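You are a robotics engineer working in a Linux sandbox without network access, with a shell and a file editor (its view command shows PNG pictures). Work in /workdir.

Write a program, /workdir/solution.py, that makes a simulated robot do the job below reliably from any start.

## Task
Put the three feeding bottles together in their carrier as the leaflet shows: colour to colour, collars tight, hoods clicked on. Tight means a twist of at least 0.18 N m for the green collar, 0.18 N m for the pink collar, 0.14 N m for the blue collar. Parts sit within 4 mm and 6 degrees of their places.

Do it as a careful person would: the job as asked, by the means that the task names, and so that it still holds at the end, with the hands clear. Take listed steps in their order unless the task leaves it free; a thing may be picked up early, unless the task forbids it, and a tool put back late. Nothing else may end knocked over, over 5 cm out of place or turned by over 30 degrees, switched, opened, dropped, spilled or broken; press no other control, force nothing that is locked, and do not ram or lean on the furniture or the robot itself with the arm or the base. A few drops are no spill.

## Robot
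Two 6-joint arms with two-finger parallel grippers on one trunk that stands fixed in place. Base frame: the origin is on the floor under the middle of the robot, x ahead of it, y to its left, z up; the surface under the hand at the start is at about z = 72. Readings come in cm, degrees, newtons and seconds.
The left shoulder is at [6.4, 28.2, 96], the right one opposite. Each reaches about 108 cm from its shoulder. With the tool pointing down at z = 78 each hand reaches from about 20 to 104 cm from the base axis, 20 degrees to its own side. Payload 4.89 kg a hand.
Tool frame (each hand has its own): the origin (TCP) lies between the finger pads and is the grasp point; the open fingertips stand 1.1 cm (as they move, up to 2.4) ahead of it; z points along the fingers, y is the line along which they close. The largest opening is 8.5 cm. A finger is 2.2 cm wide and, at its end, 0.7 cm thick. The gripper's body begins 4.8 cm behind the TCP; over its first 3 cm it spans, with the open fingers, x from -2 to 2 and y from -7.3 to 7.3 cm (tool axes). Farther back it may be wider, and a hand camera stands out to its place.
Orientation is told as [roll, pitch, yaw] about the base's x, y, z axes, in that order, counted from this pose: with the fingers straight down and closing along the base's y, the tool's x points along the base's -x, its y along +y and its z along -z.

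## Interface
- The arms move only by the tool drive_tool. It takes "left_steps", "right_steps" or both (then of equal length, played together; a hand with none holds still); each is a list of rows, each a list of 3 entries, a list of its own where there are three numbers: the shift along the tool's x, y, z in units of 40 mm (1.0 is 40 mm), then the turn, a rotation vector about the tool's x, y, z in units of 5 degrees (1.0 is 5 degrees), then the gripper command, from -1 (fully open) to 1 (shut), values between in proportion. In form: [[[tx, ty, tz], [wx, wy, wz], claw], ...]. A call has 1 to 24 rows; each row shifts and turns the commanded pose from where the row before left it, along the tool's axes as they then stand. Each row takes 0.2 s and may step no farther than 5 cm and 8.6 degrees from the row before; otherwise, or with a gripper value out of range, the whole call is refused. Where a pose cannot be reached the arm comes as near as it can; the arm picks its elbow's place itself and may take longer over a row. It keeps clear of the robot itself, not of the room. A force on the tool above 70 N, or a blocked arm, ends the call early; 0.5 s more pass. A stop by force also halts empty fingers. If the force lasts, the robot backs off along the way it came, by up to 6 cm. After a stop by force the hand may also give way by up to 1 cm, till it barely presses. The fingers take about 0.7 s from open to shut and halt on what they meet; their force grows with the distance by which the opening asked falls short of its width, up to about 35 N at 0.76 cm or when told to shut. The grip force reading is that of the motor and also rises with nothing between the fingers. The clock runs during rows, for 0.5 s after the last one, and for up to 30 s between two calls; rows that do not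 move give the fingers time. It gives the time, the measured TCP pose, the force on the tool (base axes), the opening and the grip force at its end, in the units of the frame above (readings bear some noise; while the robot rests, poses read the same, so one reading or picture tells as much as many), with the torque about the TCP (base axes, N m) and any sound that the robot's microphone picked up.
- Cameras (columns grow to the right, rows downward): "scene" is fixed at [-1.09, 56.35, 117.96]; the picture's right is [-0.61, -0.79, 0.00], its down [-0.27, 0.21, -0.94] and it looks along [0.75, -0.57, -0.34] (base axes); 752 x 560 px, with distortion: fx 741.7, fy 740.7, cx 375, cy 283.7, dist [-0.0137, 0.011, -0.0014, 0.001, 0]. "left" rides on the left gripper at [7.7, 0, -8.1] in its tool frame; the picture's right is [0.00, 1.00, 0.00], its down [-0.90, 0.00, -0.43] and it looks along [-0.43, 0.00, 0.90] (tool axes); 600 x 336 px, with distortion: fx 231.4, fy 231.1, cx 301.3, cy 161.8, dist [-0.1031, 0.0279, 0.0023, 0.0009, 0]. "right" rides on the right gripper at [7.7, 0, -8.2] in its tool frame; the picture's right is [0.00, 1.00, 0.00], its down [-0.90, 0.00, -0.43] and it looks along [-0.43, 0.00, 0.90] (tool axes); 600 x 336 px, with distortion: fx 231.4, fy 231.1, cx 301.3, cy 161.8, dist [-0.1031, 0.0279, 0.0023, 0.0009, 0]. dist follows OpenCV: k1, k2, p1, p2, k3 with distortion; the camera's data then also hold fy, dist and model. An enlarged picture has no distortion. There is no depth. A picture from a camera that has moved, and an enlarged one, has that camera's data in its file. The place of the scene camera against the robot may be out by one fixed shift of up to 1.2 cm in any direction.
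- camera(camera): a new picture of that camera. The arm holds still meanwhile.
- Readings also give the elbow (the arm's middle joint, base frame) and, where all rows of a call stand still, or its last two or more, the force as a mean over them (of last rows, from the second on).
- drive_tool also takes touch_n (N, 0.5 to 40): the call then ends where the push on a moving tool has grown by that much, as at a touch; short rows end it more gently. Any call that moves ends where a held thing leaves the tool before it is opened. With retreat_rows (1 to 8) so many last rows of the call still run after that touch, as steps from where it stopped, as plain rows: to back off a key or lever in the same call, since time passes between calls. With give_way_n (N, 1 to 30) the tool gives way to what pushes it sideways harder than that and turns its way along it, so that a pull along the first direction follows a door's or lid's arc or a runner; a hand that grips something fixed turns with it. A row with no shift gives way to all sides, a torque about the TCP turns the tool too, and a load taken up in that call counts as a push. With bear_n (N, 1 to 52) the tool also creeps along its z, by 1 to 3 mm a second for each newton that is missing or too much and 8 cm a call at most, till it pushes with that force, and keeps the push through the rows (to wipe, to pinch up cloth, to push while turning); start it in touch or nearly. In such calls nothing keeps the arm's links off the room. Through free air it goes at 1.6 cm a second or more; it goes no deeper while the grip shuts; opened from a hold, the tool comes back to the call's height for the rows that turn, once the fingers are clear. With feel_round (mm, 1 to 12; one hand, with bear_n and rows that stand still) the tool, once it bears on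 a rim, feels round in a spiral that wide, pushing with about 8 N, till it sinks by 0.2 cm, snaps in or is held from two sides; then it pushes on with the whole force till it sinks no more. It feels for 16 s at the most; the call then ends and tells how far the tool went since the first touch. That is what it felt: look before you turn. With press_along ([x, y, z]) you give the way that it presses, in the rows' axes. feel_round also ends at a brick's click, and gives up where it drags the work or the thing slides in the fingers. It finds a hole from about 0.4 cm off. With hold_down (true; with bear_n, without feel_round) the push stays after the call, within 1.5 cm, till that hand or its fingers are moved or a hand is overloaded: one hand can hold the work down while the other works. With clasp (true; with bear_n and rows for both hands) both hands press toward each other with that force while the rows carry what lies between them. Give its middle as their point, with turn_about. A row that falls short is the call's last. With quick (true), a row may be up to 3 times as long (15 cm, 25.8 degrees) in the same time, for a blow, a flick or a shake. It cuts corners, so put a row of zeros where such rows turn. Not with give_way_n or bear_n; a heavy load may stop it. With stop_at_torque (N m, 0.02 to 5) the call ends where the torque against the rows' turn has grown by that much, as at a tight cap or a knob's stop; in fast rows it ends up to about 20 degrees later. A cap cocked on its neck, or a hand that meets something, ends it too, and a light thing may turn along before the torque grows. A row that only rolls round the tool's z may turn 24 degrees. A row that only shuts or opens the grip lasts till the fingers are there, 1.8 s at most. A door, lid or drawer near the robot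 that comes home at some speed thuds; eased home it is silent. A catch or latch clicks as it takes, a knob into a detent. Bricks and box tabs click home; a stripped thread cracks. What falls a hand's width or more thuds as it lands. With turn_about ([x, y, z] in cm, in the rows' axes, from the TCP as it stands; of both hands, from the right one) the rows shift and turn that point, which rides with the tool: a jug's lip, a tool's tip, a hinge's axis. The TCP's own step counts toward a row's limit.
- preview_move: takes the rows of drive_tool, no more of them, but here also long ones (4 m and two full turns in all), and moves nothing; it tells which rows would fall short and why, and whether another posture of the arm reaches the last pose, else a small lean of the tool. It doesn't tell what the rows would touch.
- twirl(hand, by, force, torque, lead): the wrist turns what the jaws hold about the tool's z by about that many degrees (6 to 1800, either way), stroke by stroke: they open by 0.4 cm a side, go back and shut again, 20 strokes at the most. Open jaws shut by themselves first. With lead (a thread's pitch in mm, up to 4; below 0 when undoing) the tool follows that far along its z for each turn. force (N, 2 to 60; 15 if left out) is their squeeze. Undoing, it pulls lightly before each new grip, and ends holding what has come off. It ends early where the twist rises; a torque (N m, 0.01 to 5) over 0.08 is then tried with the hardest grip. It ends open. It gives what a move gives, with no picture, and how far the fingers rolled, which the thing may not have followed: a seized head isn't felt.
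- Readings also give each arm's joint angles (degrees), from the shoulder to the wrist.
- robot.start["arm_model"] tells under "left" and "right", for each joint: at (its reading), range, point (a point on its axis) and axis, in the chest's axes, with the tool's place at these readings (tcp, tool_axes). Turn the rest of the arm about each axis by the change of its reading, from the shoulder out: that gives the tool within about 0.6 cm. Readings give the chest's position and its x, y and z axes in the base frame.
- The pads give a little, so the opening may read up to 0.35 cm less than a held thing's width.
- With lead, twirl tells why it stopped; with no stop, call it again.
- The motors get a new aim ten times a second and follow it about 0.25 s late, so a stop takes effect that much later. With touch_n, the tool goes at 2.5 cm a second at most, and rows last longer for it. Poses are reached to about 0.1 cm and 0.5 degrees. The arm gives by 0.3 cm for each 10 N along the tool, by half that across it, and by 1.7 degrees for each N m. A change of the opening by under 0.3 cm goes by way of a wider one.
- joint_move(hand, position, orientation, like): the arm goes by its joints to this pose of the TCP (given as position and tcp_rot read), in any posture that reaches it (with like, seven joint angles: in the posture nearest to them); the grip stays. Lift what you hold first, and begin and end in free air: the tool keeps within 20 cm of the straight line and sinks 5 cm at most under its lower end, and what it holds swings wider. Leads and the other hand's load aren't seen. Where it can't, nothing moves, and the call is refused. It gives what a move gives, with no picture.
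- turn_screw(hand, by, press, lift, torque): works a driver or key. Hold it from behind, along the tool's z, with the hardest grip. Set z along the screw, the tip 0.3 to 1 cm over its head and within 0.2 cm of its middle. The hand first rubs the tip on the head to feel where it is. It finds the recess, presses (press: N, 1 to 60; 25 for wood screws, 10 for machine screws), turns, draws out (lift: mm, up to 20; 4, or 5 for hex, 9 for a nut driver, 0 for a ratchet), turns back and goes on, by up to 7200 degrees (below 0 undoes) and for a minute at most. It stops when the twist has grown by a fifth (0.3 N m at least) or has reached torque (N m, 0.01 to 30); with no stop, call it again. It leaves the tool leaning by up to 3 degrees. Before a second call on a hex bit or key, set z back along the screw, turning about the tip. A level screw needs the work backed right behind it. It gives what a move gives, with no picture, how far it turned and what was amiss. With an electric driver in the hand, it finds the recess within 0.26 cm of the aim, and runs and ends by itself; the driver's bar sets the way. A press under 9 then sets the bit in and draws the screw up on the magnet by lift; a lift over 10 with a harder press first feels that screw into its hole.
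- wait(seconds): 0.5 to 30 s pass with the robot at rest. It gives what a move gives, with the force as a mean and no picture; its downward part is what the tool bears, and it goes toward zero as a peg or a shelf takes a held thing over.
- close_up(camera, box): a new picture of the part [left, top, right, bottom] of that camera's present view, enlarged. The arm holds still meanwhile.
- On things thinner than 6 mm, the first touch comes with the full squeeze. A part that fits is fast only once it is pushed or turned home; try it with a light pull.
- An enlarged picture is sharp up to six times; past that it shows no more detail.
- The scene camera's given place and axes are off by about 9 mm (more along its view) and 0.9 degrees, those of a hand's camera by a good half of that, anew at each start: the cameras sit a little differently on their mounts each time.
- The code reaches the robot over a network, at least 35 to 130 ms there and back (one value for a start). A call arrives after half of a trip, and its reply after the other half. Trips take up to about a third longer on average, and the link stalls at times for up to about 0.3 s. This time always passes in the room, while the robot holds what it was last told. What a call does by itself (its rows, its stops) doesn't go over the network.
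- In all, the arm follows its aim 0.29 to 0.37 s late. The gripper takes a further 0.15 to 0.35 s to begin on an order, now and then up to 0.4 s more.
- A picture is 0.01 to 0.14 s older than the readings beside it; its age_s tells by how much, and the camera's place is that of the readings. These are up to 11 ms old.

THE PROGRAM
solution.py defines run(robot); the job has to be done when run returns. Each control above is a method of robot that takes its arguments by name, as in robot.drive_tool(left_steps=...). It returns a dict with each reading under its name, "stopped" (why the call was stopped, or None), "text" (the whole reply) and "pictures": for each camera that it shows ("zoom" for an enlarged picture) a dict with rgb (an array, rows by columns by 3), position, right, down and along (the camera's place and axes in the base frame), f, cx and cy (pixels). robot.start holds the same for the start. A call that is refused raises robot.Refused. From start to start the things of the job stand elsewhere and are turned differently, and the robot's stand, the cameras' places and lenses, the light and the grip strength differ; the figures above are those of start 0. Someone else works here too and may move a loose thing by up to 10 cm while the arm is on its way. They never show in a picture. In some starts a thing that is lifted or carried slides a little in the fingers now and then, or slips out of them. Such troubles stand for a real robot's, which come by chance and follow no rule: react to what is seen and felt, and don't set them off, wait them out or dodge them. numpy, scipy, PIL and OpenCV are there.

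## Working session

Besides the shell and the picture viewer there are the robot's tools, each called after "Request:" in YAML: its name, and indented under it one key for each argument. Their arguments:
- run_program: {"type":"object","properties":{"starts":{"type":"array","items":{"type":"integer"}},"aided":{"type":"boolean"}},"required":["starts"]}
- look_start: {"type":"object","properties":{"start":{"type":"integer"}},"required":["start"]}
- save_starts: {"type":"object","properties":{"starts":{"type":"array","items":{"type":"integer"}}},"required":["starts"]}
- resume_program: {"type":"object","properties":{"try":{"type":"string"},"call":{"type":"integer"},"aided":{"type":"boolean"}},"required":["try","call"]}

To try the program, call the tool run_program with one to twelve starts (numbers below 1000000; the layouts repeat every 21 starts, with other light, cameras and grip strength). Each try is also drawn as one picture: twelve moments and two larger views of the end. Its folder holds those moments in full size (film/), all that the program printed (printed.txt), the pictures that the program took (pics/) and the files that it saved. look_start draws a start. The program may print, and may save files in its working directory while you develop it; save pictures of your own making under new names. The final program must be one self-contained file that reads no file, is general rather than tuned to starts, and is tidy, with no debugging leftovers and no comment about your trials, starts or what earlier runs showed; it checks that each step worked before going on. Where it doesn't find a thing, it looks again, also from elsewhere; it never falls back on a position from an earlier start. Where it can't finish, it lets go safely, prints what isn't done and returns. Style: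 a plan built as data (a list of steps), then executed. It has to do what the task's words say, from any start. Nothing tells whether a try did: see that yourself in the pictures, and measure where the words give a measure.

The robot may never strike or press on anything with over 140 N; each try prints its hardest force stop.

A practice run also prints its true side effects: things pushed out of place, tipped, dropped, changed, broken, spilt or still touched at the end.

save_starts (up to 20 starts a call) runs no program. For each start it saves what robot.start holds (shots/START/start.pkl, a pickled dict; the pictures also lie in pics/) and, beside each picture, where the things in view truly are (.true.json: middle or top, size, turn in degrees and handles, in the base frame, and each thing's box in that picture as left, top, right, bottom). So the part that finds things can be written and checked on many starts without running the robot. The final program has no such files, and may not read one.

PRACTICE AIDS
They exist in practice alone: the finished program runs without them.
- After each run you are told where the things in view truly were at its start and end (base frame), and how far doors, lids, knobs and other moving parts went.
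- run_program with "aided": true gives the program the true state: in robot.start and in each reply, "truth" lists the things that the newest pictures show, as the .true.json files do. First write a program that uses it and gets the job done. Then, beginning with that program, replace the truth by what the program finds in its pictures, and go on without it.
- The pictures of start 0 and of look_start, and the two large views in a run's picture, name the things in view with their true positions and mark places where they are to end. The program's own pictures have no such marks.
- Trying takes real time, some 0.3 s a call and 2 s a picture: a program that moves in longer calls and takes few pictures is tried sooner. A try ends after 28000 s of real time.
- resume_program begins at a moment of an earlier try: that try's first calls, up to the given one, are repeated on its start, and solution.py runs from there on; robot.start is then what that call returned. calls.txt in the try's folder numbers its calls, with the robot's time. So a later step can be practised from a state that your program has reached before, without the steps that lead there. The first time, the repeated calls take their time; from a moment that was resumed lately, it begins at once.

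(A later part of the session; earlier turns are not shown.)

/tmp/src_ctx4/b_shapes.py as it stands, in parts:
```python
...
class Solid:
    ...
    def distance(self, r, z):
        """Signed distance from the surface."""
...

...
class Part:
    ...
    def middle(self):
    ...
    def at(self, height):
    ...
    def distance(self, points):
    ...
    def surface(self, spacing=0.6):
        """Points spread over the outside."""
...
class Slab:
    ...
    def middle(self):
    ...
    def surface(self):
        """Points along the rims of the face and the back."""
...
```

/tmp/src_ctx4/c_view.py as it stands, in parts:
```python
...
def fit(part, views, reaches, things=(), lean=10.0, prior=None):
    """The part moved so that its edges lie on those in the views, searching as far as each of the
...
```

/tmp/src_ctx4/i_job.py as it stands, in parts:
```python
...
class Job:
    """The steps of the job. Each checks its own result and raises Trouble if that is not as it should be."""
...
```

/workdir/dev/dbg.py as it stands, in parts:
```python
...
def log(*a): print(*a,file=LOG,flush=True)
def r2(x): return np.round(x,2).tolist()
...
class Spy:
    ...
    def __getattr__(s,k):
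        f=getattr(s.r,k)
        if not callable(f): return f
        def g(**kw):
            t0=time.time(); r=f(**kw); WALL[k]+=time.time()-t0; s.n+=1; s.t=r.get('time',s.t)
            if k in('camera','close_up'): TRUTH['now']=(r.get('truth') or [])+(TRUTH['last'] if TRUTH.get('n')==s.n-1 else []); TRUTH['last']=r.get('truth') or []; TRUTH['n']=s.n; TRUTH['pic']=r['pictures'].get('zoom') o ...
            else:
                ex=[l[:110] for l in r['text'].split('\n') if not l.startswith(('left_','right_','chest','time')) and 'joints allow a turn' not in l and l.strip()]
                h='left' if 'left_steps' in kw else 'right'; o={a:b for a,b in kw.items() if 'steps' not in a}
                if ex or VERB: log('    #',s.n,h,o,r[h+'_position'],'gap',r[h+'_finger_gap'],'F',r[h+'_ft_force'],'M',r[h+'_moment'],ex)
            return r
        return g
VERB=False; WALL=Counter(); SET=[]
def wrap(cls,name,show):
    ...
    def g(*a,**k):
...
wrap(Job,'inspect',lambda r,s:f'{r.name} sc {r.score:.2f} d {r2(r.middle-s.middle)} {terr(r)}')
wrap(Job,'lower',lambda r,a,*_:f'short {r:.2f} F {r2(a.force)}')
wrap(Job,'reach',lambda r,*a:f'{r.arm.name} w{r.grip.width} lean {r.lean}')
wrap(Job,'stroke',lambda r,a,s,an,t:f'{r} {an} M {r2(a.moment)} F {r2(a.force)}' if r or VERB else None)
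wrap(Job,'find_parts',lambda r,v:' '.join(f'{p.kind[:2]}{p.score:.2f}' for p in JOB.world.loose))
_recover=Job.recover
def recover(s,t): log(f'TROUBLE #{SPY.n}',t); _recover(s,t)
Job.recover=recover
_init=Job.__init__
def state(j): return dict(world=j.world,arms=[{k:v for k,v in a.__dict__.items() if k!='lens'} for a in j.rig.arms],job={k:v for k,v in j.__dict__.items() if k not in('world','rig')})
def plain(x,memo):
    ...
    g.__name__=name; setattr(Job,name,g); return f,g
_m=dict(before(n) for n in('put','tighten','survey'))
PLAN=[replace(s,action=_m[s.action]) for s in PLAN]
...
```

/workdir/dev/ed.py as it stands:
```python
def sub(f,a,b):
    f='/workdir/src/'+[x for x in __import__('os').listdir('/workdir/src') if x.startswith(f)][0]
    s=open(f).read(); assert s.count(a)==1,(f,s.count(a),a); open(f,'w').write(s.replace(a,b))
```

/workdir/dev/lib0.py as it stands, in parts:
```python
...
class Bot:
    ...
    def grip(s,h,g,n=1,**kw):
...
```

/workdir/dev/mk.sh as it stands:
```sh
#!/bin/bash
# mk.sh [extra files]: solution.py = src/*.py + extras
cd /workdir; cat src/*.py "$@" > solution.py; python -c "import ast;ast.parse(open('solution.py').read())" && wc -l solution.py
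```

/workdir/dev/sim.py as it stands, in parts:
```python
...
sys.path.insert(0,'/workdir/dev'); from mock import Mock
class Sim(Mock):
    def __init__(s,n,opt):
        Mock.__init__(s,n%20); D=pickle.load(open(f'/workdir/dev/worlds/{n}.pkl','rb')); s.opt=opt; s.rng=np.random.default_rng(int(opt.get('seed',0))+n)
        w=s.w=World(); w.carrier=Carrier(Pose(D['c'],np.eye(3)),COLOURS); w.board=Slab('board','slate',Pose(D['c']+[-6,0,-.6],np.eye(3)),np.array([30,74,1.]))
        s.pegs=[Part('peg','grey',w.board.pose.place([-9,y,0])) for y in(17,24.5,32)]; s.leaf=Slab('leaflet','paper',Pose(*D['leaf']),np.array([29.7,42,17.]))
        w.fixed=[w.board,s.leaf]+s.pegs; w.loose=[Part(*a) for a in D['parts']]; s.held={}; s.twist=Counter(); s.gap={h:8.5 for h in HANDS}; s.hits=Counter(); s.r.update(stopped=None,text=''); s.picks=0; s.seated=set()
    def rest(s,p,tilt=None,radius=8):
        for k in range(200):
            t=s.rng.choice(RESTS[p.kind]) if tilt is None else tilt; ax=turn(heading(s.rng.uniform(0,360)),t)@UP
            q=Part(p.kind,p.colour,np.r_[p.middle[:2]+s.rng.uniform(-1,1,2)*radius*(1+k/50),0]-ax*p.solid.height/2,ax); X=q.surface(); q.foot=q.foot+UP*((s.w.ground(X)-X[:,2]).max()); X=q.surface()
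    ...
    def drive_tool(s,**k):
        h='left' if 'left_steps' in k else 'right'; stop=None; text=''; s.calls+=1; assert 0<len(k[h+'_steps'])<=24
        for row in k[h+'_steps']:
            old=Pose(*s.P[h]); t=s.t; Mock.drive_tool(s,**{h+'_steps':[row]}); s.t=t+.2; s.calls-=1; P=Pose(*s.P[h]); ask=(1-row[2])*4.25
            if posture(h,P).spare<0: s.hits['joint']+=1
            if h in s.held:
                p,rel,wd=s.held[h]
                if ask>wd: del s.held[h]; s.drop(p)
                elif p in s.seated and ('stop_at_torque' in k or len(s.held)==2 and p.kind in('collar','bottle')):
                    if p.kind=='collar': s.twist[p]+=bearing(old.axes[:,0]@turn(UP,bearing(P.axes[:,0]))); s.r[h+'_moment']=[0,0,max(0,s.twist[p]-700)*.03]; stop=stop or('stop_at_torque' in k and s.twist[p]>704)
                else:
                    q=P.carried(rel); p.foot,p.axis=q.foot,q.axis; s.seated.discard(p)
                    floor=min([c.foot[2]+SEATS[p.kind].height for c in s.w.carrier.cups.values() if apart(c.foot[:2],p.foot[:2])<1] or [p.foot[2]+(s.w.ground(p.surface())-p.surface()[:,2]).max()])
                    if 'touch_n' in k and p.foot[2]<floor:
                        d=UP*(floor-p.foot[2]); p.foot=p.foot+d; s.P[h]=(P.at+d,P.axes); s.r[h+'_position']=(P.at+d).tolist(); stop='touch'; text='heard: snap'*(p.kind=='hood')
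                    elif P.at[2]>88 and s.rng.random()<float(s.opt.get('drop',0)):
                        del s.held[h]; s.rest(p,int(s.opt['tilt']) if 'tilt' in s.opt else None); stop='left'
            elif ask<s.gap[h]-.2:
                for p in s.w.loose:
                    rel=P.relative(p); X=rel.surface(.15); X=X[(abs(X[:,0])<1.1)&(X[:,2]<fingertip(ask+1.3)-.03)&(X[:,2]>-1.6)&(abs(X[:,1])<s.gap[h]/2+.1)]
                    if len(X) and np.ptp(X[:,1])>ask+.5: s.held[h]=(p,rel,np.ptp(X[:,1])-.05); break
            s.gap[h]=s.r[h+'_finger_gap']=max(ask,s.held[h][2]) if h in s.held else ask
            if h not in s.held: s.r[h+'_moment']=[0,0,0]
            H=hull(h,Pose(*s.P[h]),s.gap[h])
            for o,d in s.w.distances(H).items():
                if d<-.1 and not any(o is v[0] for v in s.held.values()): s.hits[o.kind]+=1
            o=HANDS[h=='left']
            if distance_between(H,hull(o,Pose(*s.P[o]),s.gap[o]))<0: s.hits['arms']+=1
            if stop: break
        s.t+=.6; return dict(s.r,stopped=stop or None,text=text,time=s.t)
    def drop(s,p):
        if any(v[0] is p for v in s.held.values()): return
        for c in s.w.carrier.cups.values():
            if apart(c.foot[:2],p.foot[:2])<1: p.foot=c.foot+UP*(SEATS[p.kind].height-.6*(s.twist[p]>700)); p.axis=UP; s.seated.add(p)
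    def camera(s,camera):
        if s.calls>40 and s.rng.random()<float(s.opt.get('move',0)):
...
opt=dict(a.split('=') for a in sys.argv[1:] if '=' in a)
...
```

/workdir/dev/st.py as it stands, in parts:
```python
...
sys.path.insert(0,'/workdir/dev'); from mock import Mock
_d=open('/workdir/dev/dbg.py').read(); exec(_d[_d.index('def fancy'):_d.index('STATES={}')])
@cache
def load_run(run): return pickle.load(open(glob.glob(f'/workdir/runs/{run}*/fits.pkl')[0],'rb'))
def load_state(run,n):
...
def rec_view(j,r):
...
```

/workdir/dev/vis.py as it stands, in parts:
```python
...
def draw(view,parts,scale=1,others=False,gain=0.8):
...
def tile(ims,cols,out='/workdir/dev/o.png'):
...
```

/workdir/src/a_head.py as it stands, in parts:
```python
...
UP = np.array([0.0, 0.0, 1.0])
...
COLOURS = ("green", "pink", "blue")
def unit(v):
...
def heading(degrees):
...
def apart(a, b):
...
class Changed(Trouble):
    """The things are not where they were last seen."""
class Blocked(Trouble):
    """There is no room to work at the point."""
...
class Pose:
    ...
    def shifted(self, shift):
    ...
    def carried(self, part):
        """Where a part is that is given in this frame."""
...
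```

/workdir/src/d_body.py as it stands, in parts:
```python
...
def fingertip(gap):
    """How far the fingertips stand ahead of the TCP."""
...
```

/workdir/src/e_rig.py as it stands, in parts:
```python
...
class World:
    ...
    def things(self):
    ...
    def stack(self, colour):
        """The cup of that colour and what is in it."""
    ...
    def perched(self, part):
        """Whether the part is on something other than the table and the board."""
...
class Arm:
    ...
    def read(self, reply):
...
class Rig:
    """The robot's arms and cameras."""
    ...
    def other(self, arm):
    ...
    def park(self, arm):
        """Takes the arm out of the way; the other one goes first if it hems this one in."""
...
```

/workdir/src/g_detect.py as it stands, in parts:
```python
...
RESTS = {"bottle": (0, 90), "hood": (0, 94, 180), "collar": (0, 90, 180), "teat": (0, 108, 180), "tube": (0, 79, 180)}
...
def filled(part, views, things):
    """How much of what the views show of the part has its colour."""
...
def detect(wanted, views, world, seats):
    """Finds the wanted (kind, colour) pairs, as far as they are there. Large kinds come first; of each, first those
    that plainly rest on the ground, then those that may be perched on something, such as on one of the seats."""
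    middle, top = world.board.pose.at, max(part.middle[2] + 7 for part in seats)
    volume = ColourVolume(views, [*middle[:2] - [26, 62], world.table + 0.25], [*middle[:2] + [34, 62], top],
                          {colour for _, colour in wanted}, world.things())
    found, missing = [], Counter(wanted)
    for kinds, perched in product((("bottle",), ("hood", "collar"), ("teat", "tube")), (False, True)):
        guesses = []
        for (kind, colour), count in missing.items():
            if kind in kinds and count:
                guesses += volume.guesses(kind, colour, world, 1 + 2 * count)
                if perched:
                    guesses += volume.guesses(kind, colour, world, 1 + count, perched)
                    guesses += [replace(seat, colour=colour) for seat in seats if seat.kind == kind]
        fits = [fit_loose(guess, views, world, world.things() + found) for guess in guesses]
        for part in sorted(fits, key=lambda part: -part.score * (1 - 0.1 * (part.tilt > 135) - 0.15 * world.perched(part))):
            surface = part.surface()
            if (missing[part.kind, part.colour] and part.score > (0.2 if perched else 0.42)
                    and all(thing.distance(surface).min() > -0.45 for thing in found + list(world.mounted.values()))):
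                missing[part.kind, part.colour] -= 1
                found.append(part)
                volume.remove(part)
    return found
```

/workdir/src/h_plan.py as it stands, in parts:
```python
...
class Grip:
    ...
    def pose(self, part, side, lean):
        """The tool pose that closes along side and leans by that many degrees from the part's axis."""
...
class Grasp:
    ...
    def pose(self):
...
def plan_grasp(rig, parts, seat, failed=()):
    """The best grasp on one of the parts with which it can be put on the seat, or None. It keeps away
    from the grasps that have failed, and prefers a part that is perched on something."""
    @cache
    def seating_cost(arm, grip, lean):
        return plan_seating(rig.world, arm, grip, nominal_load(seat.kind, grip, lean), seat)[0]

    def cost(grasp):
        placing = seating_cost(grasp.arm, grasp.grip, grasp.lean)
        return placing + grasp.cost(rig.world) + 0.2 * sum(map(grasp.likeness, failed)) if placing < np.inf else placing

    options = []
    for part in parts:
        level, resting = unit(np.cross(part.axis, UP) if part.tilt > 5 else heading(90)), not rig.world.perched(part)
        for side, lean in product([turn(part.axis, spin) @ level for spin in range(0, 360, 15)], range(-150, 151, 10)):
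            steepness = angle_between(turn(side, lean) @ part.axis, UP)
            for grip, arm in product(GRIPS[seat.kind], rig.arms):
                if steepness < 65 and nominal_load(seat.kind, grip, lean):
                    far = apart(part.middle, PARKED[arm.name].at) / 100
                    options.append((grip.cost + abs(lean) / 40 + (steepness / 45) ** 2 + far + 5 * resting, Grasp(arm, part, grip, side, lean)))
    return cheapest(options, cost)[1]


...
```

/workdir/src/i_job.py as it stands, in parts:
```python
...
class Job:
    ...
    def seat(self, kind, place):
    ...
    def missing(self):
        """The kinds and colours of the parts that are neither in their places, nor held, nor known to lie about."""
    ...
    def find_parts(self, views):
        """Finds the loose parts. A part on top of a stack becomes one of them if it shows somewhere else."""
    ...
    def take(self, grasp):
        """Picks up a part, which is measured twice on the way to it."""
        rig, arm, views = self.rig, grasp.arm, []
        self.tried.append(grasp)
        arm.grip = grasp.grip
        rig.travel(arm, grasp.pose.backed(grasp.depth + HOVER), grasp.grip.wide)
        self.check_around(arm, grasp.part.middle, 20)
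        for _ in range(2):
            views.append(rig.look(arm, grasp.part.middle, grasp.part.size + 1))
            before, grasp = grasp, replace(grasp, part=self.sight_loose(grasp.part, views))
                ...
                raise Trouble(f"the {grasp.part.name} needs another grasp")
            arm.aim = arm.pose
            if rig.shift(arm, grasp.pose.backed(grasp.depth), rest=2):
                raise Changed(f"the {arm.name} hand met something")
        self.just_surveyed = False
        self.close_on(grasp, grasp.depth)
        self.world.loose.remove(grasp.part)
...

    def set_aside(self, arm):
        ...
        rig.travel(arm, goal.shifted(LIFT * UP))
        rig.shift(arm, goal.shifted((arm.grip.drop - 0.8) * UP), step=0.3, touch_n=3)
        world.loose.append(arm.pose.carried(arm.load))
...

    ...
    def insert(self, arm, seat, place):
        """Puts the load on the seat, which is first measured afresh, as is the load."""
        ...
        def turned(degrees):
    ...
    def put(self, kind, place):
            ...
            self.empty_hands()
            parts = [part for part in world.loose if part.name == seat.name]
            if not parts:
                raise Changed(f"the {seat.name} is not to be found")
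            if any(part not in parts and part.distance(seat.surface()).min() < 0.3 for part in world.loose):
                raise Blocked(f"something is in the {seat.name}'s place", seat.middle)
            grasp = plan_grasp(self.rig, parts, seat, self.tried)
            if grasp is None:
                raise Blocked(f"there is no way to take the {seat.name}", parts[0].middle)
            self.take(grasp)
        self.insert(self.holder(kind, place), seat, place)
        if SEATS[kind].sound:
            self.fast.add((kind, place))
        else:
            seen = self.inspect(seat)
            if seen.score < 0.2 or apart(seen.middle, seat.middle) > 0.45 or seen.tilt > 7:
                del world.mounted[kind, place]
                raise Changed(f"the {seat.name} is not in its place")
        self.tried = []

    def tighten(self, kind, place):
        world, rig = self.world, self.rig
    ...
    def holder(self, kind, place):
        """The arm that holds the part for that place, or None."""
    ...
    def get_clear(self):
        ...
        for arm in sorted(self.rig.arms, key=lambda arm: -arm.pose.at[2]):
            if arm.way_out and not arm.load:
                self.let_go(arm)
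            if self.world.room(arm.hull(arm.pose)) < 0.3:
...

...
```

```bash
cd /workdir && cat > /tmp/p3.py <<'EOF'
exec(open('/workdir/dev/ed.py').read())
sub('i','''            parts = [part for part in world.loose if part.name == seat.name]
            if not parts:
                raise Changed(f"the {seat.name} is not to be found")
            if any(part not in parts and part.distance(seat.surface()).min() < 0.3 for part in world.loose):
                raise Blocked(f"something is in the {seat.name}'s place", seat.middle)
            grasp = plan_grasp(self.rig, parts, seat, self.tried)
            if grasp is None:
                raise Blocked(f"there is no way to take the {seat.name}", parts[0].middle)
            self.take(grasp)
        self.insert(self.holder(kind, place), seat, place)
''','''            in_place = [part for part in world.loose if part.distance(seat.surface()).min() < 0.3]
            parts = [part for part in in_place or world.loose if part.name == seat.name]
            if not in_place + parts:
                raise Changed(f"the {seat.name} is not to be found")
            grasp = plan_grasp(self.rig, parts, seat, self.tried)
            if grasp is None:
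                raise Blocked(f"there is no way to bring the {seat.name} to its place", (in_place + parts)[0].middle)
            self.take(grasp)
        arm = self.holder(kind, place)
        self.insert(arm, seat, place)
''')
sub('i','''                raise Changed(f"the {seat.name} is not in its place")
        self.tried = []
''','''                raise Changed(f"the {seat.name} is not in its place")
        self.tried = []
        self.rig.park(self.rig.other(arm))
''')
sub('i','''        self.fast.add((kind, place))
        self.tried = []

    # ---''','''        self.fast.add((kind, place))
        self.tried = []
        rig.park(holder)

    # ---''')
sub('i','goal.shifted((arm.grip.drop - 0.8) * UP)','goal.shifted(-0.8 * UP)')
sub('i','''            if arm.way_out and not arm.load:
''','''            arm.aim = arm.pose
            if arm.way_out and not arm.load:
''')
sub('h','''It keeps away
    from the grasps that have failed, and prefers a part that is perched on something."""''','''It keeps away
    from the grasps that have failed."""''')
sub('h','level, resting = unit(np.cross(part.axis, UP) if part.tilt > 5 else heading(90)), not rig.world.perched(part)','level = unit(np.cross(part.axis, UP) if part.tilt > 5 else heading(90))')
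sub('h',' + far + 5 * resting',' + far')
s=open('/workdir/dev/sim.py').read()
s=s.replace("np.ptp(X[:,1])>ask+.5: s.held[h]=(p,rel,np.ptp(X[:,1])-.05)","np.ptp(X[:,1])>ask+.25: s.held[h]=(p,rel,np.ptp(X[:,1])-.05)")
s=s.replace("fingertip(ask+1.3)","fingertip(ask+(.45 if p.kind=='tube' else 1.3))")
s=s.replace("class Sim(Mock):","class Sim(Mock):\n    Refused=KeyboardInterrupt")
s=s.replace("""                    elif P.at[2]>88 and s.rng.random()<float(s.opt.get('drop',0)):""","""                    elif P.at[2]>88 and s.rng.random()<float(s.opt.get('drop',0)) and p.kind in s.opt.get('kind',p.kind):""")
s=s.replace("""p.axis=UP; s.seated.add(p)
""","""p.axis=UP; s.seated.add(p); return
        if min(abs(p.tilt-t) for t in RESTS[p.kind])>5: s.rest(p,0 if p.tilt<{'hood':44,'teat':56,'collar':68}.get(p.kind,20) else RESTS[p.kind][1],.5)
        else: print('   sim: set down',p.name,p.middle.round(1),round(p.tilt))
""")
open('/workdir/dev/sim.py','w').write(s)
s=open('/workdir/dev/dbg.py').read()
s=s.replace("if not callable(f): return f","if not callable(f) or isinstance(f,type): return f")
s=s.replace("""wrap(Job,'lower',lambda r,a,*_:f'short {r:.2f} F {r2(a.force)}')""","""wrap(Job,'lower',lambda r,a,g,s:f'{r} short {a.pose.carried(a.load).foot[2]-s.foot[2]:.2f} off {r2((a.pose.at-g.at)[:2])} F {r2(a.force)} gap {a.gap}')
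_feel=Rig.feel_in
def feel(s,a,f):
    p=a.pose.at; _feel(s,a,f); log('  feel moved',r2(a.pose.at-p))
Rig.feel_in=feel""")
s=s.replace("""wrap(Job,'reach',lambda r,*a:f'{r.arm.name} w{r.grip.width} lean {r.lean}')""","""wrap(Job,'close_on',lambda _,r,w:f'{r.arm.name} w{r.grip.width} gap {r.arm.gap} lean {r.lean}')
wrap(Job,'screw_down',lambda r,t,an,p:f'{r} turned {JOB.turned[p]}')""")
s=s.replace("if r or VERB else None","if r[1] or VERB else None")
s=s.replace("""_recover=Job.recover
def recover(s,t): log(f'TROUBLE #{SPY.n}',t); _recover(s,t)
Job.recover=recover""","""_note=Job.note
def note(s,t): log(f'TROUBLE #{SPY.n}',t); _note(s,t)
Job.note=note""")
s=s.replace("""def state(j): return dict(world=j.world,arms=[{k:v for k,v in a.__dict__.items() if k!='lens'} for a in j.rig.arms],job={k:v for k,v in j.__dict__.items() if k not in('world','rig')})""","""def state(j): return dict(world=j.world,arms=[{k:v for k,v in a.__dict__.items() if k!='lens'} for a in j.rig.arms],job={k:v for k,v in j.__dict__.items() if k not in('world','rig','tried')})""")
s=s.replace("for n in('put','tighten','survey'))","for n in('put','tighten','survey','set_aside','make_room'))")
open('/workdir/dev/dbg.py','w').write(s)
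EOF
python /tmp/p3.py; nproc; export OMP_NUM_THREADS=1; for s in 0 1 2 3 5 6 7 9 13 16; do (timeout 550 python dev/sim.py $s > /tmp/sim_$s.txt 2>&1 &) ; done; sleep 5; grep -h "short" runs/018*/log.txt | grep -o "short [-0-9.]*" | awk '{print $2}' | sort -n | tr '\n' ' '
```

```text
2
-0.47 -0.47 -0.36 -0.33 -0.33 -0.21 -0.19 -0.19 -0.13 -0.09 -0.08 -0.06 -0.05 -0.05 -0.05 -0.04 -0.04 -0.04 -0.04 -0.04 -0.04 -0.03 -0.03 -0.03 -0.03 -0.03 -0.02 -0.02 -0.02 -0.02 -0.02 -0.02 -0.02 -0.02 -0.02 -0.02 -0.02 -0.02 -0.01 -0.01 -0.01 -0.01 -0.01 -0.01 -0.01 -0.01                     -0.00 -0.00 -0.00 0.00 0.00 0.00 0.01 0.01 0.01 0.01 0.02 0.02 0.03 0.03 0.03 0.03 0.04 0.04 0.04 0.04 0.04 0.04 0.04 0.04 0.04 0.04 0.05 0.05 0.05 0.05 0.05 0.05 0.05 0.05 0.05 0.05 0.06 0.06 0.06 0.06 0.07 0.07 0.07 0.07 0.07 0.07 0.08 0.09 0.09 0.09 0.09 0.10 0.10 0.10 0.10 0.10 0.11 0.11 0.11 0.12 0.12 0.14 0.43 0.48 0.49 0.69 0.71 0.71 0.72 0.72 0.73 0.74 0.75 0.76 0.76 0.77 0.78 0.80 0.82 0.96 0.97 0.98 0.99 
```

```bash
cd /workdir && while pgrep -f dev/sim.py >/dev/null; do sleep 5; done; tail -n 6 /tmp/sim_*.txt
```

```text
==> /tmp/sim_0.txt <==
All three bottles are put together.
== 0 seated 15 calls 398 t 886 hits {} cpu 149

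==> /tmp/sim_1.txt <==
All three bottles are put together.
== 1 seated 15 calls 398 t 883 hits {} cpu 136

==> /tmp/sim_13.txt <==
All three bottles are put together.
== 13 seated 15 calls 412 t 946 hits {} cpu 168

==> /tmp/sim_16.txt <==
All three bottles are put together.
== 16 seated 15 calls 399 t 897 hits {} cpu 154

==> /tmp/sim_2.txt <==
/workdir/src/e_rig.py:99: UserWarning: Gimbal lock detected. Setting third angle to zero since it is not possible to uniquely determine all angles.
  self.reply = self.robot.drive_tool(**{f"{arm.name}_steps": rows}, **options)
All three bottles are put together.
== 2 seated 15 calls 408 t 925 hits {} cpu 169

==> /tmp/sim_3.txt <==
All three bottles are put together.
== 3 seated 15 calls 403 t 909 hits {} cpu 156

==> /tmp/sim_5.txt <==
All three bottles are put together.
== 5 seated 15 calls 408 t 924 hits {} cpu 168

==> /tmp/sim_6.txt <==
All three bottles are put together.
== 6 seated 15 calls 407 t 916 hits {} cpu 161

==> /tmp/sim_7.txt <==
All three bottles are put together.
== 7 seated 15 calls 400 t 901 hits {} cpu 148

==> /tmp/sim_9.txt <==
Trying to put the bottle at the pink mark: there is no way to bring the pink bottle to its place.
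   sim: set down pink bottle [ 44.5 -29.   78.6] 0
All three bottles are put together.
== 9 seated 15 calls 420 t 940 hits {} cpu 173
```

```bash
cd /workdir && export OMP_NUM_THREADS=1; (timeout 570 python dev/sim.py drop=0.004 tilt=180 kind=collar,hood,teat 0 1 > /tmp/sim_a.txt 2>&1 &); (timeout 570 python dev/sim.py drop=0.003 move=0.02 5 6 > /tmp/sim_b.txt 2>&1 &); sleep 3; while pgrep -f dev/sim.py >/dev/null; do sleep 5; done; tail -n 40 /tmp/sim_[ab].txt
```

```text
==> /tmp/sim_a.txt <==
   sim: put green collar at [62.4  6.3 74. ] tilt 180
Trying to put the collar at the green mark: the green collar has left the fingers.
Trying to put the collar at the green mark: there is no way to bring the green collar to its place.
   sim: put green collar at [77.6 26.6 74. ] tilt 0
All three bottles are put together.
== 0 seated 15 calls 436 t 972 hits {} cpu 35
   sim: put blue collar at [56.9 -8.3 74. ] tilt 180
Trying to put the collar at the blue mark: the blue collar has left the fingers.
Trying to put the collar at the blue mark: there is no way to bring the blue collar to its place.
   sim: put blue collar at [72.7 26.7 74. ] tilt 0
   sim: put pink hood at [ 80.  -10.8  75.3] tilt 180
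Trying to put the hood at the pink mark: the pink hood has left the fingers.
Trying to put the hood at the pink mark: there is no way to bring the pink hood to its place.
   sim: put pink hood at [ 70.9 -30.6  75.4] tilt 94
All three bottles are put together.
== 1 seated 15 calls 477 t 1072 hits {} cpu 46

==> /tmp/sim_b.txt <==
   sim: put pink bottle at [53.6 -2.4 78.6] tilt 0
Trying to put the bottle at the pink mark: the pink bottle has left the fingers.
   sim: put white tube at [58.9 12.9 74.1] tilt 79
Trying to put the tube at the green mark: the white tube has left the fingers.
   sim: put white tube at [54.8  3.  77.3] tilt 0
Trying to put the tube at the green mark: the white tube has left the fingers.
   sim: put white tube at [ 70.9 -20.4  77.3] tilt 0
Trying to put the tube at the blue mark: the white tube has left the fingers.
   sim: put pink hood at [ 45.9 -38.7  75.4] tilt 94
Trying to put the hood at the pink mark: the pink hood has left the fingers.
   sim: put blue hood at [ 75.1 -31.4  75.5] tilt 0
All three bottles are put together.
== 5 seated 15 calls 490 t 1097 hits {} cpu 43
All three bottles are put together.
== 6 seated 15 calls 407 t 916 hits {} cpu 31
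```

```bash
cd /workdir && export OMP_NUM_THREADS=1; cat dev/vis.py | head -30; grep -h ">survey\|find_parts" runs/018*/log.txt | head -40; python - <<'EOF'
import pickle,glob
D=pickle.load(open('/workdir/runs/018_start1/fits.pkl','rb')); print(D.keys(), sorted(D.get('states',{}))[:30])
EOF
```

```text
import glob,pickle,json,sys,time
for f in sorted(glob.glob('/workdir/src/*.py')): exec(compile(open(f).read(),f,'exec'))
def draw(view,parts,scale=1,others=False,gain=0.8):
    im=(255*(view.rgb[...,::-1]/255.)**gain).astype(np.uint8)
    im=cv2.resize(im,None,fx=scale,fy=scale,interpolation=cv2.INTER_CUBIC)
    for p in parts:
        X,n,free=p.outline(view.eye); ok=view.shows(X)
        for (u,v),f,o in zip(view.project(X),free,ok):
            if o: cv2.circle(im,(int(((u+.5)*scale-.5)*16),int(((v+.5)*scale-.5)*16)),16,(0,0,255) if f else (0,255,255),-1,cv2.LINE_AA,4)
    return im
def tile(ims,cols,out='/workdir/dev/o.png'):
    H=max(i.shape[0] for i in ims); W=max(i.shape[1] for i in ims)
    ims=[np.pad(i,((0,H-i.shape[0]),(0,W-i.shape[1]),(0,0))) for i in ims]
    ims+=[ims[0]*0]*(-len(ims)%cols)
    cv2.imwrite(out,np.vstack([np.hstack(ims[k:k+cols]) for k in range(0,len(ims),cols)]))
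np.set_printoptions(precision=3,suppress=True,linewidth=170)
def truth_parts(T):
    out=[]
    for t in T:
        n=t['name']; k={'bottle':'bottle','tube':'tube','teat':'teat','collar':'collar','hood':'hood'}.get(n.split()[-1])
        if not k: continue
        c={'tube':'white','teat':'amber'}.get(k,n.split()[0])
        p=Part(k,c,np.array(t['centre'])-[0,0,SOLIDS[k].height/2]); p.t=t
        if t['tilt']==0: p.foot[2]=t['foot_top_z'][0]
        out.append(p)
    return out
def load_survey(s):
    f=sorted(glob.glob(f'/workdir/runs/01[1-3]_start{s}/survey.pkl'))[-1]; D=pickle.load(open(f,'rb')); M={h:Mount() for h in HANDS}; V=[]
    st=pickle.load(open(f'/workdir/shots/{s}/start.pkl','rb')); off={h:st['pictures'][h]['position']-Arm(h,st).pose.place(CAMERA.at) for h in HANDS}
    for d in D['data']:
  find_parts #74 t62 bo0.56 bo0.50 bo0.38 co0.75 co0.72 co0.70 ho0.70 ho0.59 ho0.54 te0.63 te0.63 tu0.61 te0.59 tu0.59 tu0.44
>survey #265
  find_parts #285 t410 co0.75 co0.72 co0.70 ho0.69 ho0.55 ho0.54 te0.64 te0.62 te0.59
  find_parts #72 t62 bo0.88 bo0.57 bo0.55 ho0.79 ho0.76 ho0.75 co0.74 co0.71 co0.66 te0.63 tu0.59 tu0.59 te0.57 te0.56 tu0.55
  find_parts #72 t54 bo0.53 bo0.52 bo0.51 co0.75 ho0.74 co0.73 ho0.71 co0.69 ho0.53 te0.65 te0.54 te0.49 tu0.47 tu0.45 tu0.45
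  find_parts #72 t61 bo0.60 bo0.58 bo0.52 ho0.74 co0.73 ho0.73 ho0.68 co0.67 co0.61 tu0.68 te0.64 te0.62 te0.62 tu0.56 tu0.51
>survey #296
  find_parts #314 t470 co0.76 ho0.73 ho0.72 co0.67 ho0.66 co0.59 te0.66 te0.62
  find_parts #72 t62 bo0.81 bo0.62 bo0.55 ho0.83 ho0.82 ho0.78 co0.77 co0.74 co0.74 te0.69 te0.67 tu0.66 te0.64 tu0.62 tu0.51
>survey #163
  find_parts #180 t274 ho0.82 ho0.77 ho0.77 co0.77 co0.75 co0.63 te0.69 te0.63 te0.63 tu0.62 tu0.58 tu0.49
>survey #185
  find_parts #202 t315 ho0.82 ho0.77 co0.77 ho0.77 co0.73 co0.65 te0.68 te0.64 te0.63 tu0.62 tu0.60 tu0.48
  find_parts #76 t67 bo0.68 bo0.42 bo0.34 co0.77 co0.73 co0.72 ho0.67 ho0.59 ho0.45 te0.51 te0.50 te0.48 tu0.47 tu0.45 tu0.44
>survey #767
  find_parts #790 t1354 ho0.69 ho0.42
  find_parts #74 t61 bo0.64 bo0.63 bo0.58 co0.76 ho0.72 co0.72 co0.72 ho0.72 ho0.52 tu0.62 tu0.60 te0.60 tu0.57 te0.54 te0.53
  find_parts #72 t56 bo0.54 bo0.49 bo0.45 ho0.84 co0.74 co0.73 co0.73 ho0.70 ho0.64 te0.65 te0.65 te0.59 tu0.52 tu0.46 tu0.44
>survey #245
  find_parts #263 t377 ho0.83 co0.75 co0.73 co0.73 ho0.69 ho0.61 te0.61 te0.58
  find_parts #281 t409 ho0.85 co0.72 co0.71 co0.68 ho0.66 ho0.62 te0.68 te0.57
  find_parts #299 t441 co0.74 ho0.73 co0.72 co0.72 ho0.71 ho0.58 te0.56 te0.54
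  find_parts #317 t471 co0.74 co0.73 ho0.71 co0.70 ho0.67 ho0.62 te0.52 te0.51
>survey #392
  find_parts #410 t611 ho0.83 co0.75 co0.74 co0.72 ho0.69 ho0.62
  find_parts #428 t641 ho0.85 co0.71 co0.71 co0.68 ho0.67 ho0.63
  find_parts #446 t670 co0.75 ho0.72 co0.71 co0.71 ho0.70 ho0.57
  find_parts #464 t699 co0.74 co0.72 ho0.71 co0.70 ho0.65 ho0.63
>survey #464
  find_parts #482 t728 ho0.82 co0.74 co0.74 co0.73 ho0.69 ho0.61
  find_parts #500 t758 ho0.85 co0.71 co0.71 co0.69 ho0.67 ho0.63
  find_parts #518 t787 co0.74 ho0.72 co0.72 co0.71 ho0.70 ho0.58
  find_parts #536 t815 co0.74 co0.72 ho0.71 co0.70 ho0.64 ho0.61
>survey #536
  find_parts #554 t844 ho0.83 co0.74 co0.74 co0.73 ho0.69 ho0.61
  find_parts #572 t874 ho0.85 co0.72 co0.71 co0.68 ho0.67 ho0.62
  find_parts #590 t903 co0.75 ho0.72 co0.72 co0.71 ho0.70 ho0.58
  find_parts #609 t932 co0.74 co0.72 ho0.71 co0.70 ho0.64 ho0.62
dict_keys(['states', 'lens', 'settles', 'fits', 'all', 'mounts']) [74, 103, 132, 162, 194, 224, 253, 265, 285, 311, 330, 362, 387, 399, 418, 445, 462, 479, 510, 533, 551, 618, 682, 752, 784, 814]
```

```bash
cd /workdir && export OMP_NUM_THREADS=1; cat > dev/c11.py <<'EOF'
# re-run find_parts on recorded set-up / survey views
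exec(open('/workdir/dev/st.py').read())
for arg in sys.argv[1:]:
    run,n=arg.split(':'); n=int(n); D=load_run(run); first=min(D['states'])
    nxt=first if n==0 else min(k for k in D['states'] if k>n); j=load_state(run,nxt); j.fast=set(); old=list(j.world.loose); nm=len(j.world.mounted)
    R=[r for r in D['all'] if n<r['n']<=nxt and not r['zoom']]
    V=[rec_view(j,r) for r in R]; V=[v for v in V if v.eye[2]>j.world.table+32][-8:] if n==0 else V[:8]
    if n==0: V=[rec_view(j,r) for r in R[-16:]]; V=[v for v in V if v.eye[2]>j.world.table+32]
    tops=[j.world.stack(c)[-1] for c in COLOURS]
    ev=[(p.kind,round(float(filled(p,V,j.world.things())),2),round(fit(p,V,(0.2,),j.world.things(),lean=0).score,2)) for p in tops if p.kind!='cup']
    t=time.time(); j.find_parts(V)
    d=[min([apart(p.middle,q.middle)+apart(p.axis,q.axis) for q in j.world.loose if q.name==p.name] or [99]) for p in old]
    print(arg,len(V),'found',len(j.world.loose),'of',len(old),'mounted',len(j.world.mounted),nm,'maxd',round(max(d),2),'minsc',round(min(p.score for p in j.world.loose),2),'missing',j.missing(),ev,f'{time.time()-t:.0f}s',flush=True)
EOF
(python dev/c11.py 018_start1:0 018_start2:0 018_start3:0 018_start4:0 018_start1:265 018_start4:296 018_start5:163 > /tmp/a.txt 2>&1 &); python dev/c11.py 018_start5:0 018_start6:0 018_start7:0 018_start8:0 018_start6:767 018_start8:245 018_start8:392 > /tmp/b.txt 2>&1; while pgrep -f dev/c11.py >/dev/null; do sleep 3; done; cat /tmp/a.txt /tmp/b.txt
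```

```text
018_start1:0 8 found 15 of 15 mounted 0 0 maxd 0.1 minsc 0.35 missing [] [] 19s
018_start2:0 8 found 15 of 15 mounted 0 0 maxd 0.09 minsc 0.49 missing [] [] 15s
018_start3:0 8 found 15 of 15 mounted 0 0 maxd 0.4 minsc 0.43 missing [] [] 16s
018_start4:0 8 found 15 of 15 mounted 0 0 maxd 0.16 minsc 0.47 missing [] [] 17s
018_start1:265 8 found 9 of 9 mounted 6 6 maxd 16.05 minsc 0.48 missing [] [('tube', 0.96, 0.59), ('tube', 0.96, 0.59), ('tube', 0.94, 0.58)] 10s
018_start4:296 8 found 8 of 8 mounted 7 7 maxd 0.17 minsc 0.51 missing [] [('teat', 0.82, 0.66), ('tube', 0.86, 0.56), ('tube', 0.85, 0.57)] 10s
018_start5:163 8 found 12 of 12 mounted 3 3 maxd 0.34 minsc 0.48 missing [] [('bottle', 0.91, 0.55), ('bottle', 0.93, 0.58), ('bottle', 0.92, 0.58)] 10s
018_start5:0 8 found 15 of 15 mounted 0 0 maxd 0.26 minsc 0.49 missing [] [] 16s
018_start6:0 8 found 15 of 15 mounted 0 0 maxd 19.7 minsc 0.31 missing [] [] 24s
018_start7:0 8 found 15 of 15 mounted 0 0 maxd 0.55 minsc 0.44 missing [] [] 18s
018_start8:0 8 found 15 of 15 mounted 0 0 maxd 0.07 minsc 0.43 missing [] [] 15s
018_start6:767 8 found 2 of 2 mounted 13 13 maxd 0.03 minsc 0.37 missing [] [('hood', 0.92, 0.46), ('collar', 0.97, 0.7), ('collar', 0.91, 0.73)] 5s
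018_start8:245 8 found 8 of 8 mounted 6 6 maxd 0.08 minsc 0.5 missing [('teat', 'amber')] [('tube', 0.97, 0.6), ('tube', 0.96, 0.6), ('tube', 0.94, 0.6)] 9s
018_start8:392 8 found 6 of 6 mounted 8 8 maxd 0.07 minsc 0.53 missing [('teat', 'amber')] [('tube', 0.97, 0.6), ('teat', 0.82, 0.67), ('teat', 0.79, 0.7)] 8s
```

```bash
cd /workdir && export OMP_NUM_THREADS=1; cat >> dev/c11.py <<'EOF'
    if max(d)>1:
        for p,e in zip(old,d):
            if e>1: print('  old',p.name,p.middle,round(p.tilt),round(p.score,2),'new',[(q.middle.round(1),round(q.tilt),round(q.score,2)) for q in j.world.loose if q.name==p.name])
        tile([draw(v,j.world.loose,1) for v in V],2,f'/workdir/dev/o_{run[-1]}.png')
EOF
python dev/c11.py 018_start1:265 018_start6:0
```

```text
018_start1:265 8 found 9 of 9 mounted 6 6 maxd 16.05 minsc 0.48 missing [] [('tube', 0.96, 0.59), ('tube', 0.96, 0.59), ('tube', 0.94, 0.58)] 10s
  old green hood [ 75.561 -30.762  75.424] 0 0.55 new [(array([ 65.2, -43. ,  74.7]), 0, np.float32(0.5))]
018_start6:0 8 found 15 of 15 mounted 0 0 maxd 19.69 minsc 0.31 missing [] [] 19s
  old blue hood [ 57.568 -27.833  75.453] 0 0.45 new [(array([ 45.1, -43. ,  75.6]), 3, np.float32(0.5))]
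```

View /workdir/dev/o_6.png

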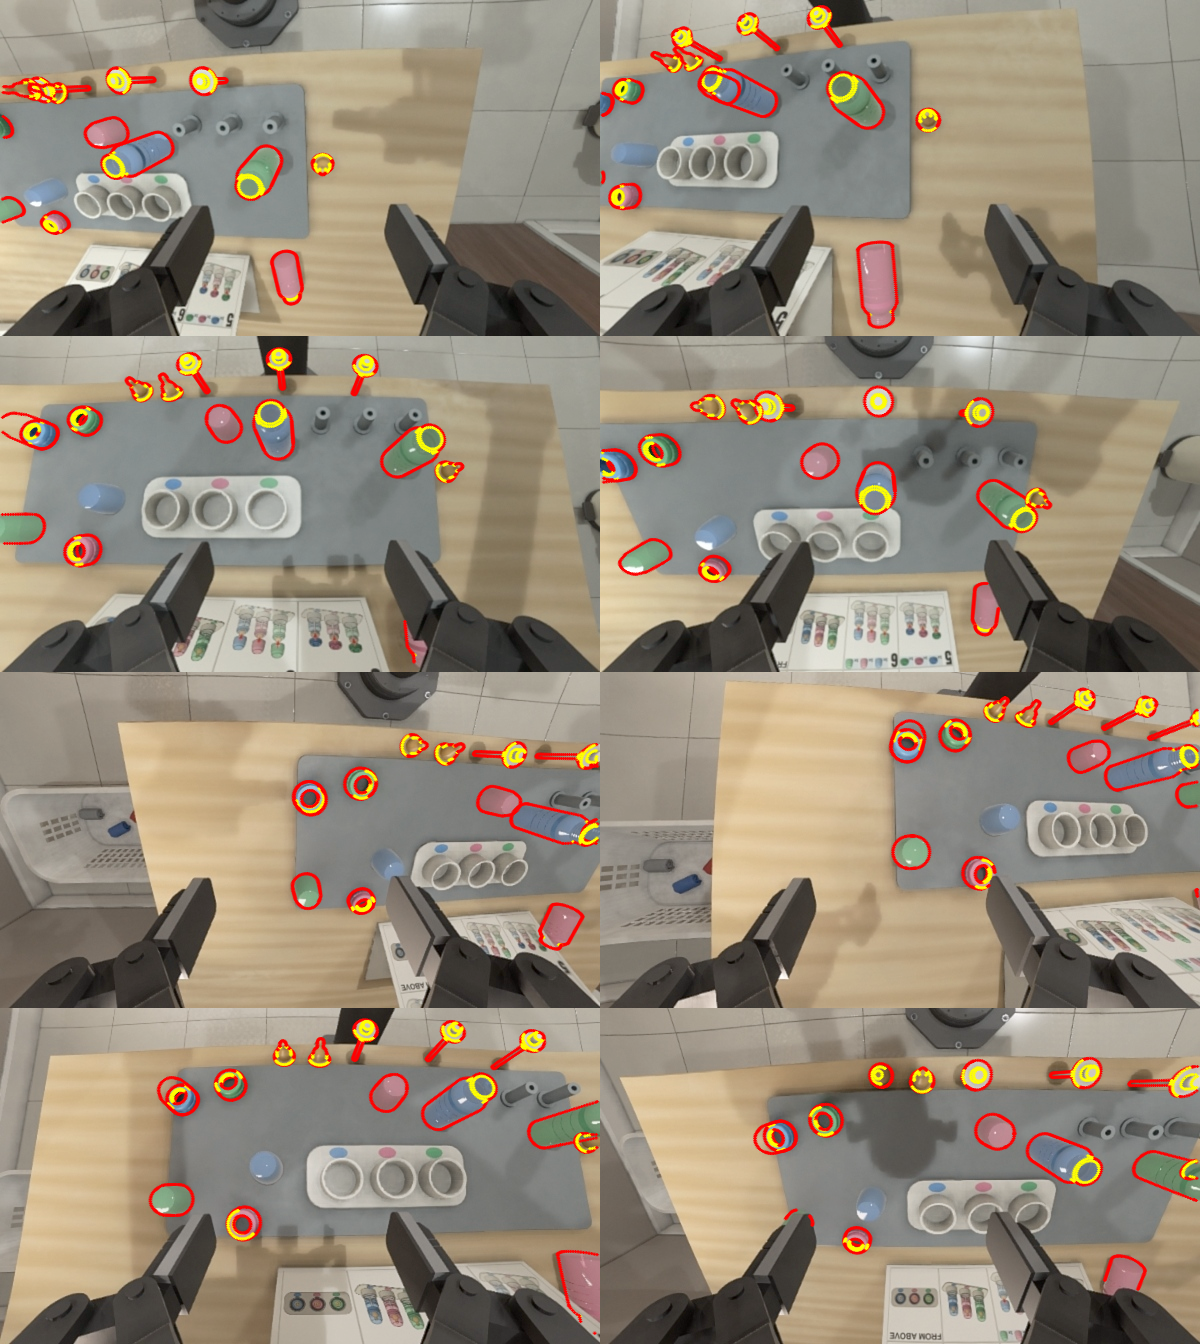

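```bash
cd /workdir && export OMP_NUM_THREADS=1; cat > /tmp/p4.py <<'EOF'
exec(open('/workdir/dev/ed.py').read())
sub('g','''            if (missing[part.kind, part.colour] and part.score > (0.2 if perched else 0.42)
''','''            if (missing[part.kind, part.colour] and part.score > (0.2 if perched else 0.42)
                    and all(apart(other.middle, part.middle) > 2.8 for other in found)
''')
EOF
python /tmp/p4.py; python dev/c11.py 018_start1:265 018_start6:0; dev/mk.sh dev/dbg.py
```

```text
018_start1:265 8 found 9 of 9 mounted 6 6 maxd 0.09 minsc 0.48 missing [] [('tube', 0.96, 0.59), ('tube', 0.96, 0.59), ('tube', 0.94, 0.58)] 10s
018_start6:0 8 found 15 of 15 mounted 0 0 maxd 0.14 minsc 0.31 missing [] [] 25s
1966 solution.py
```

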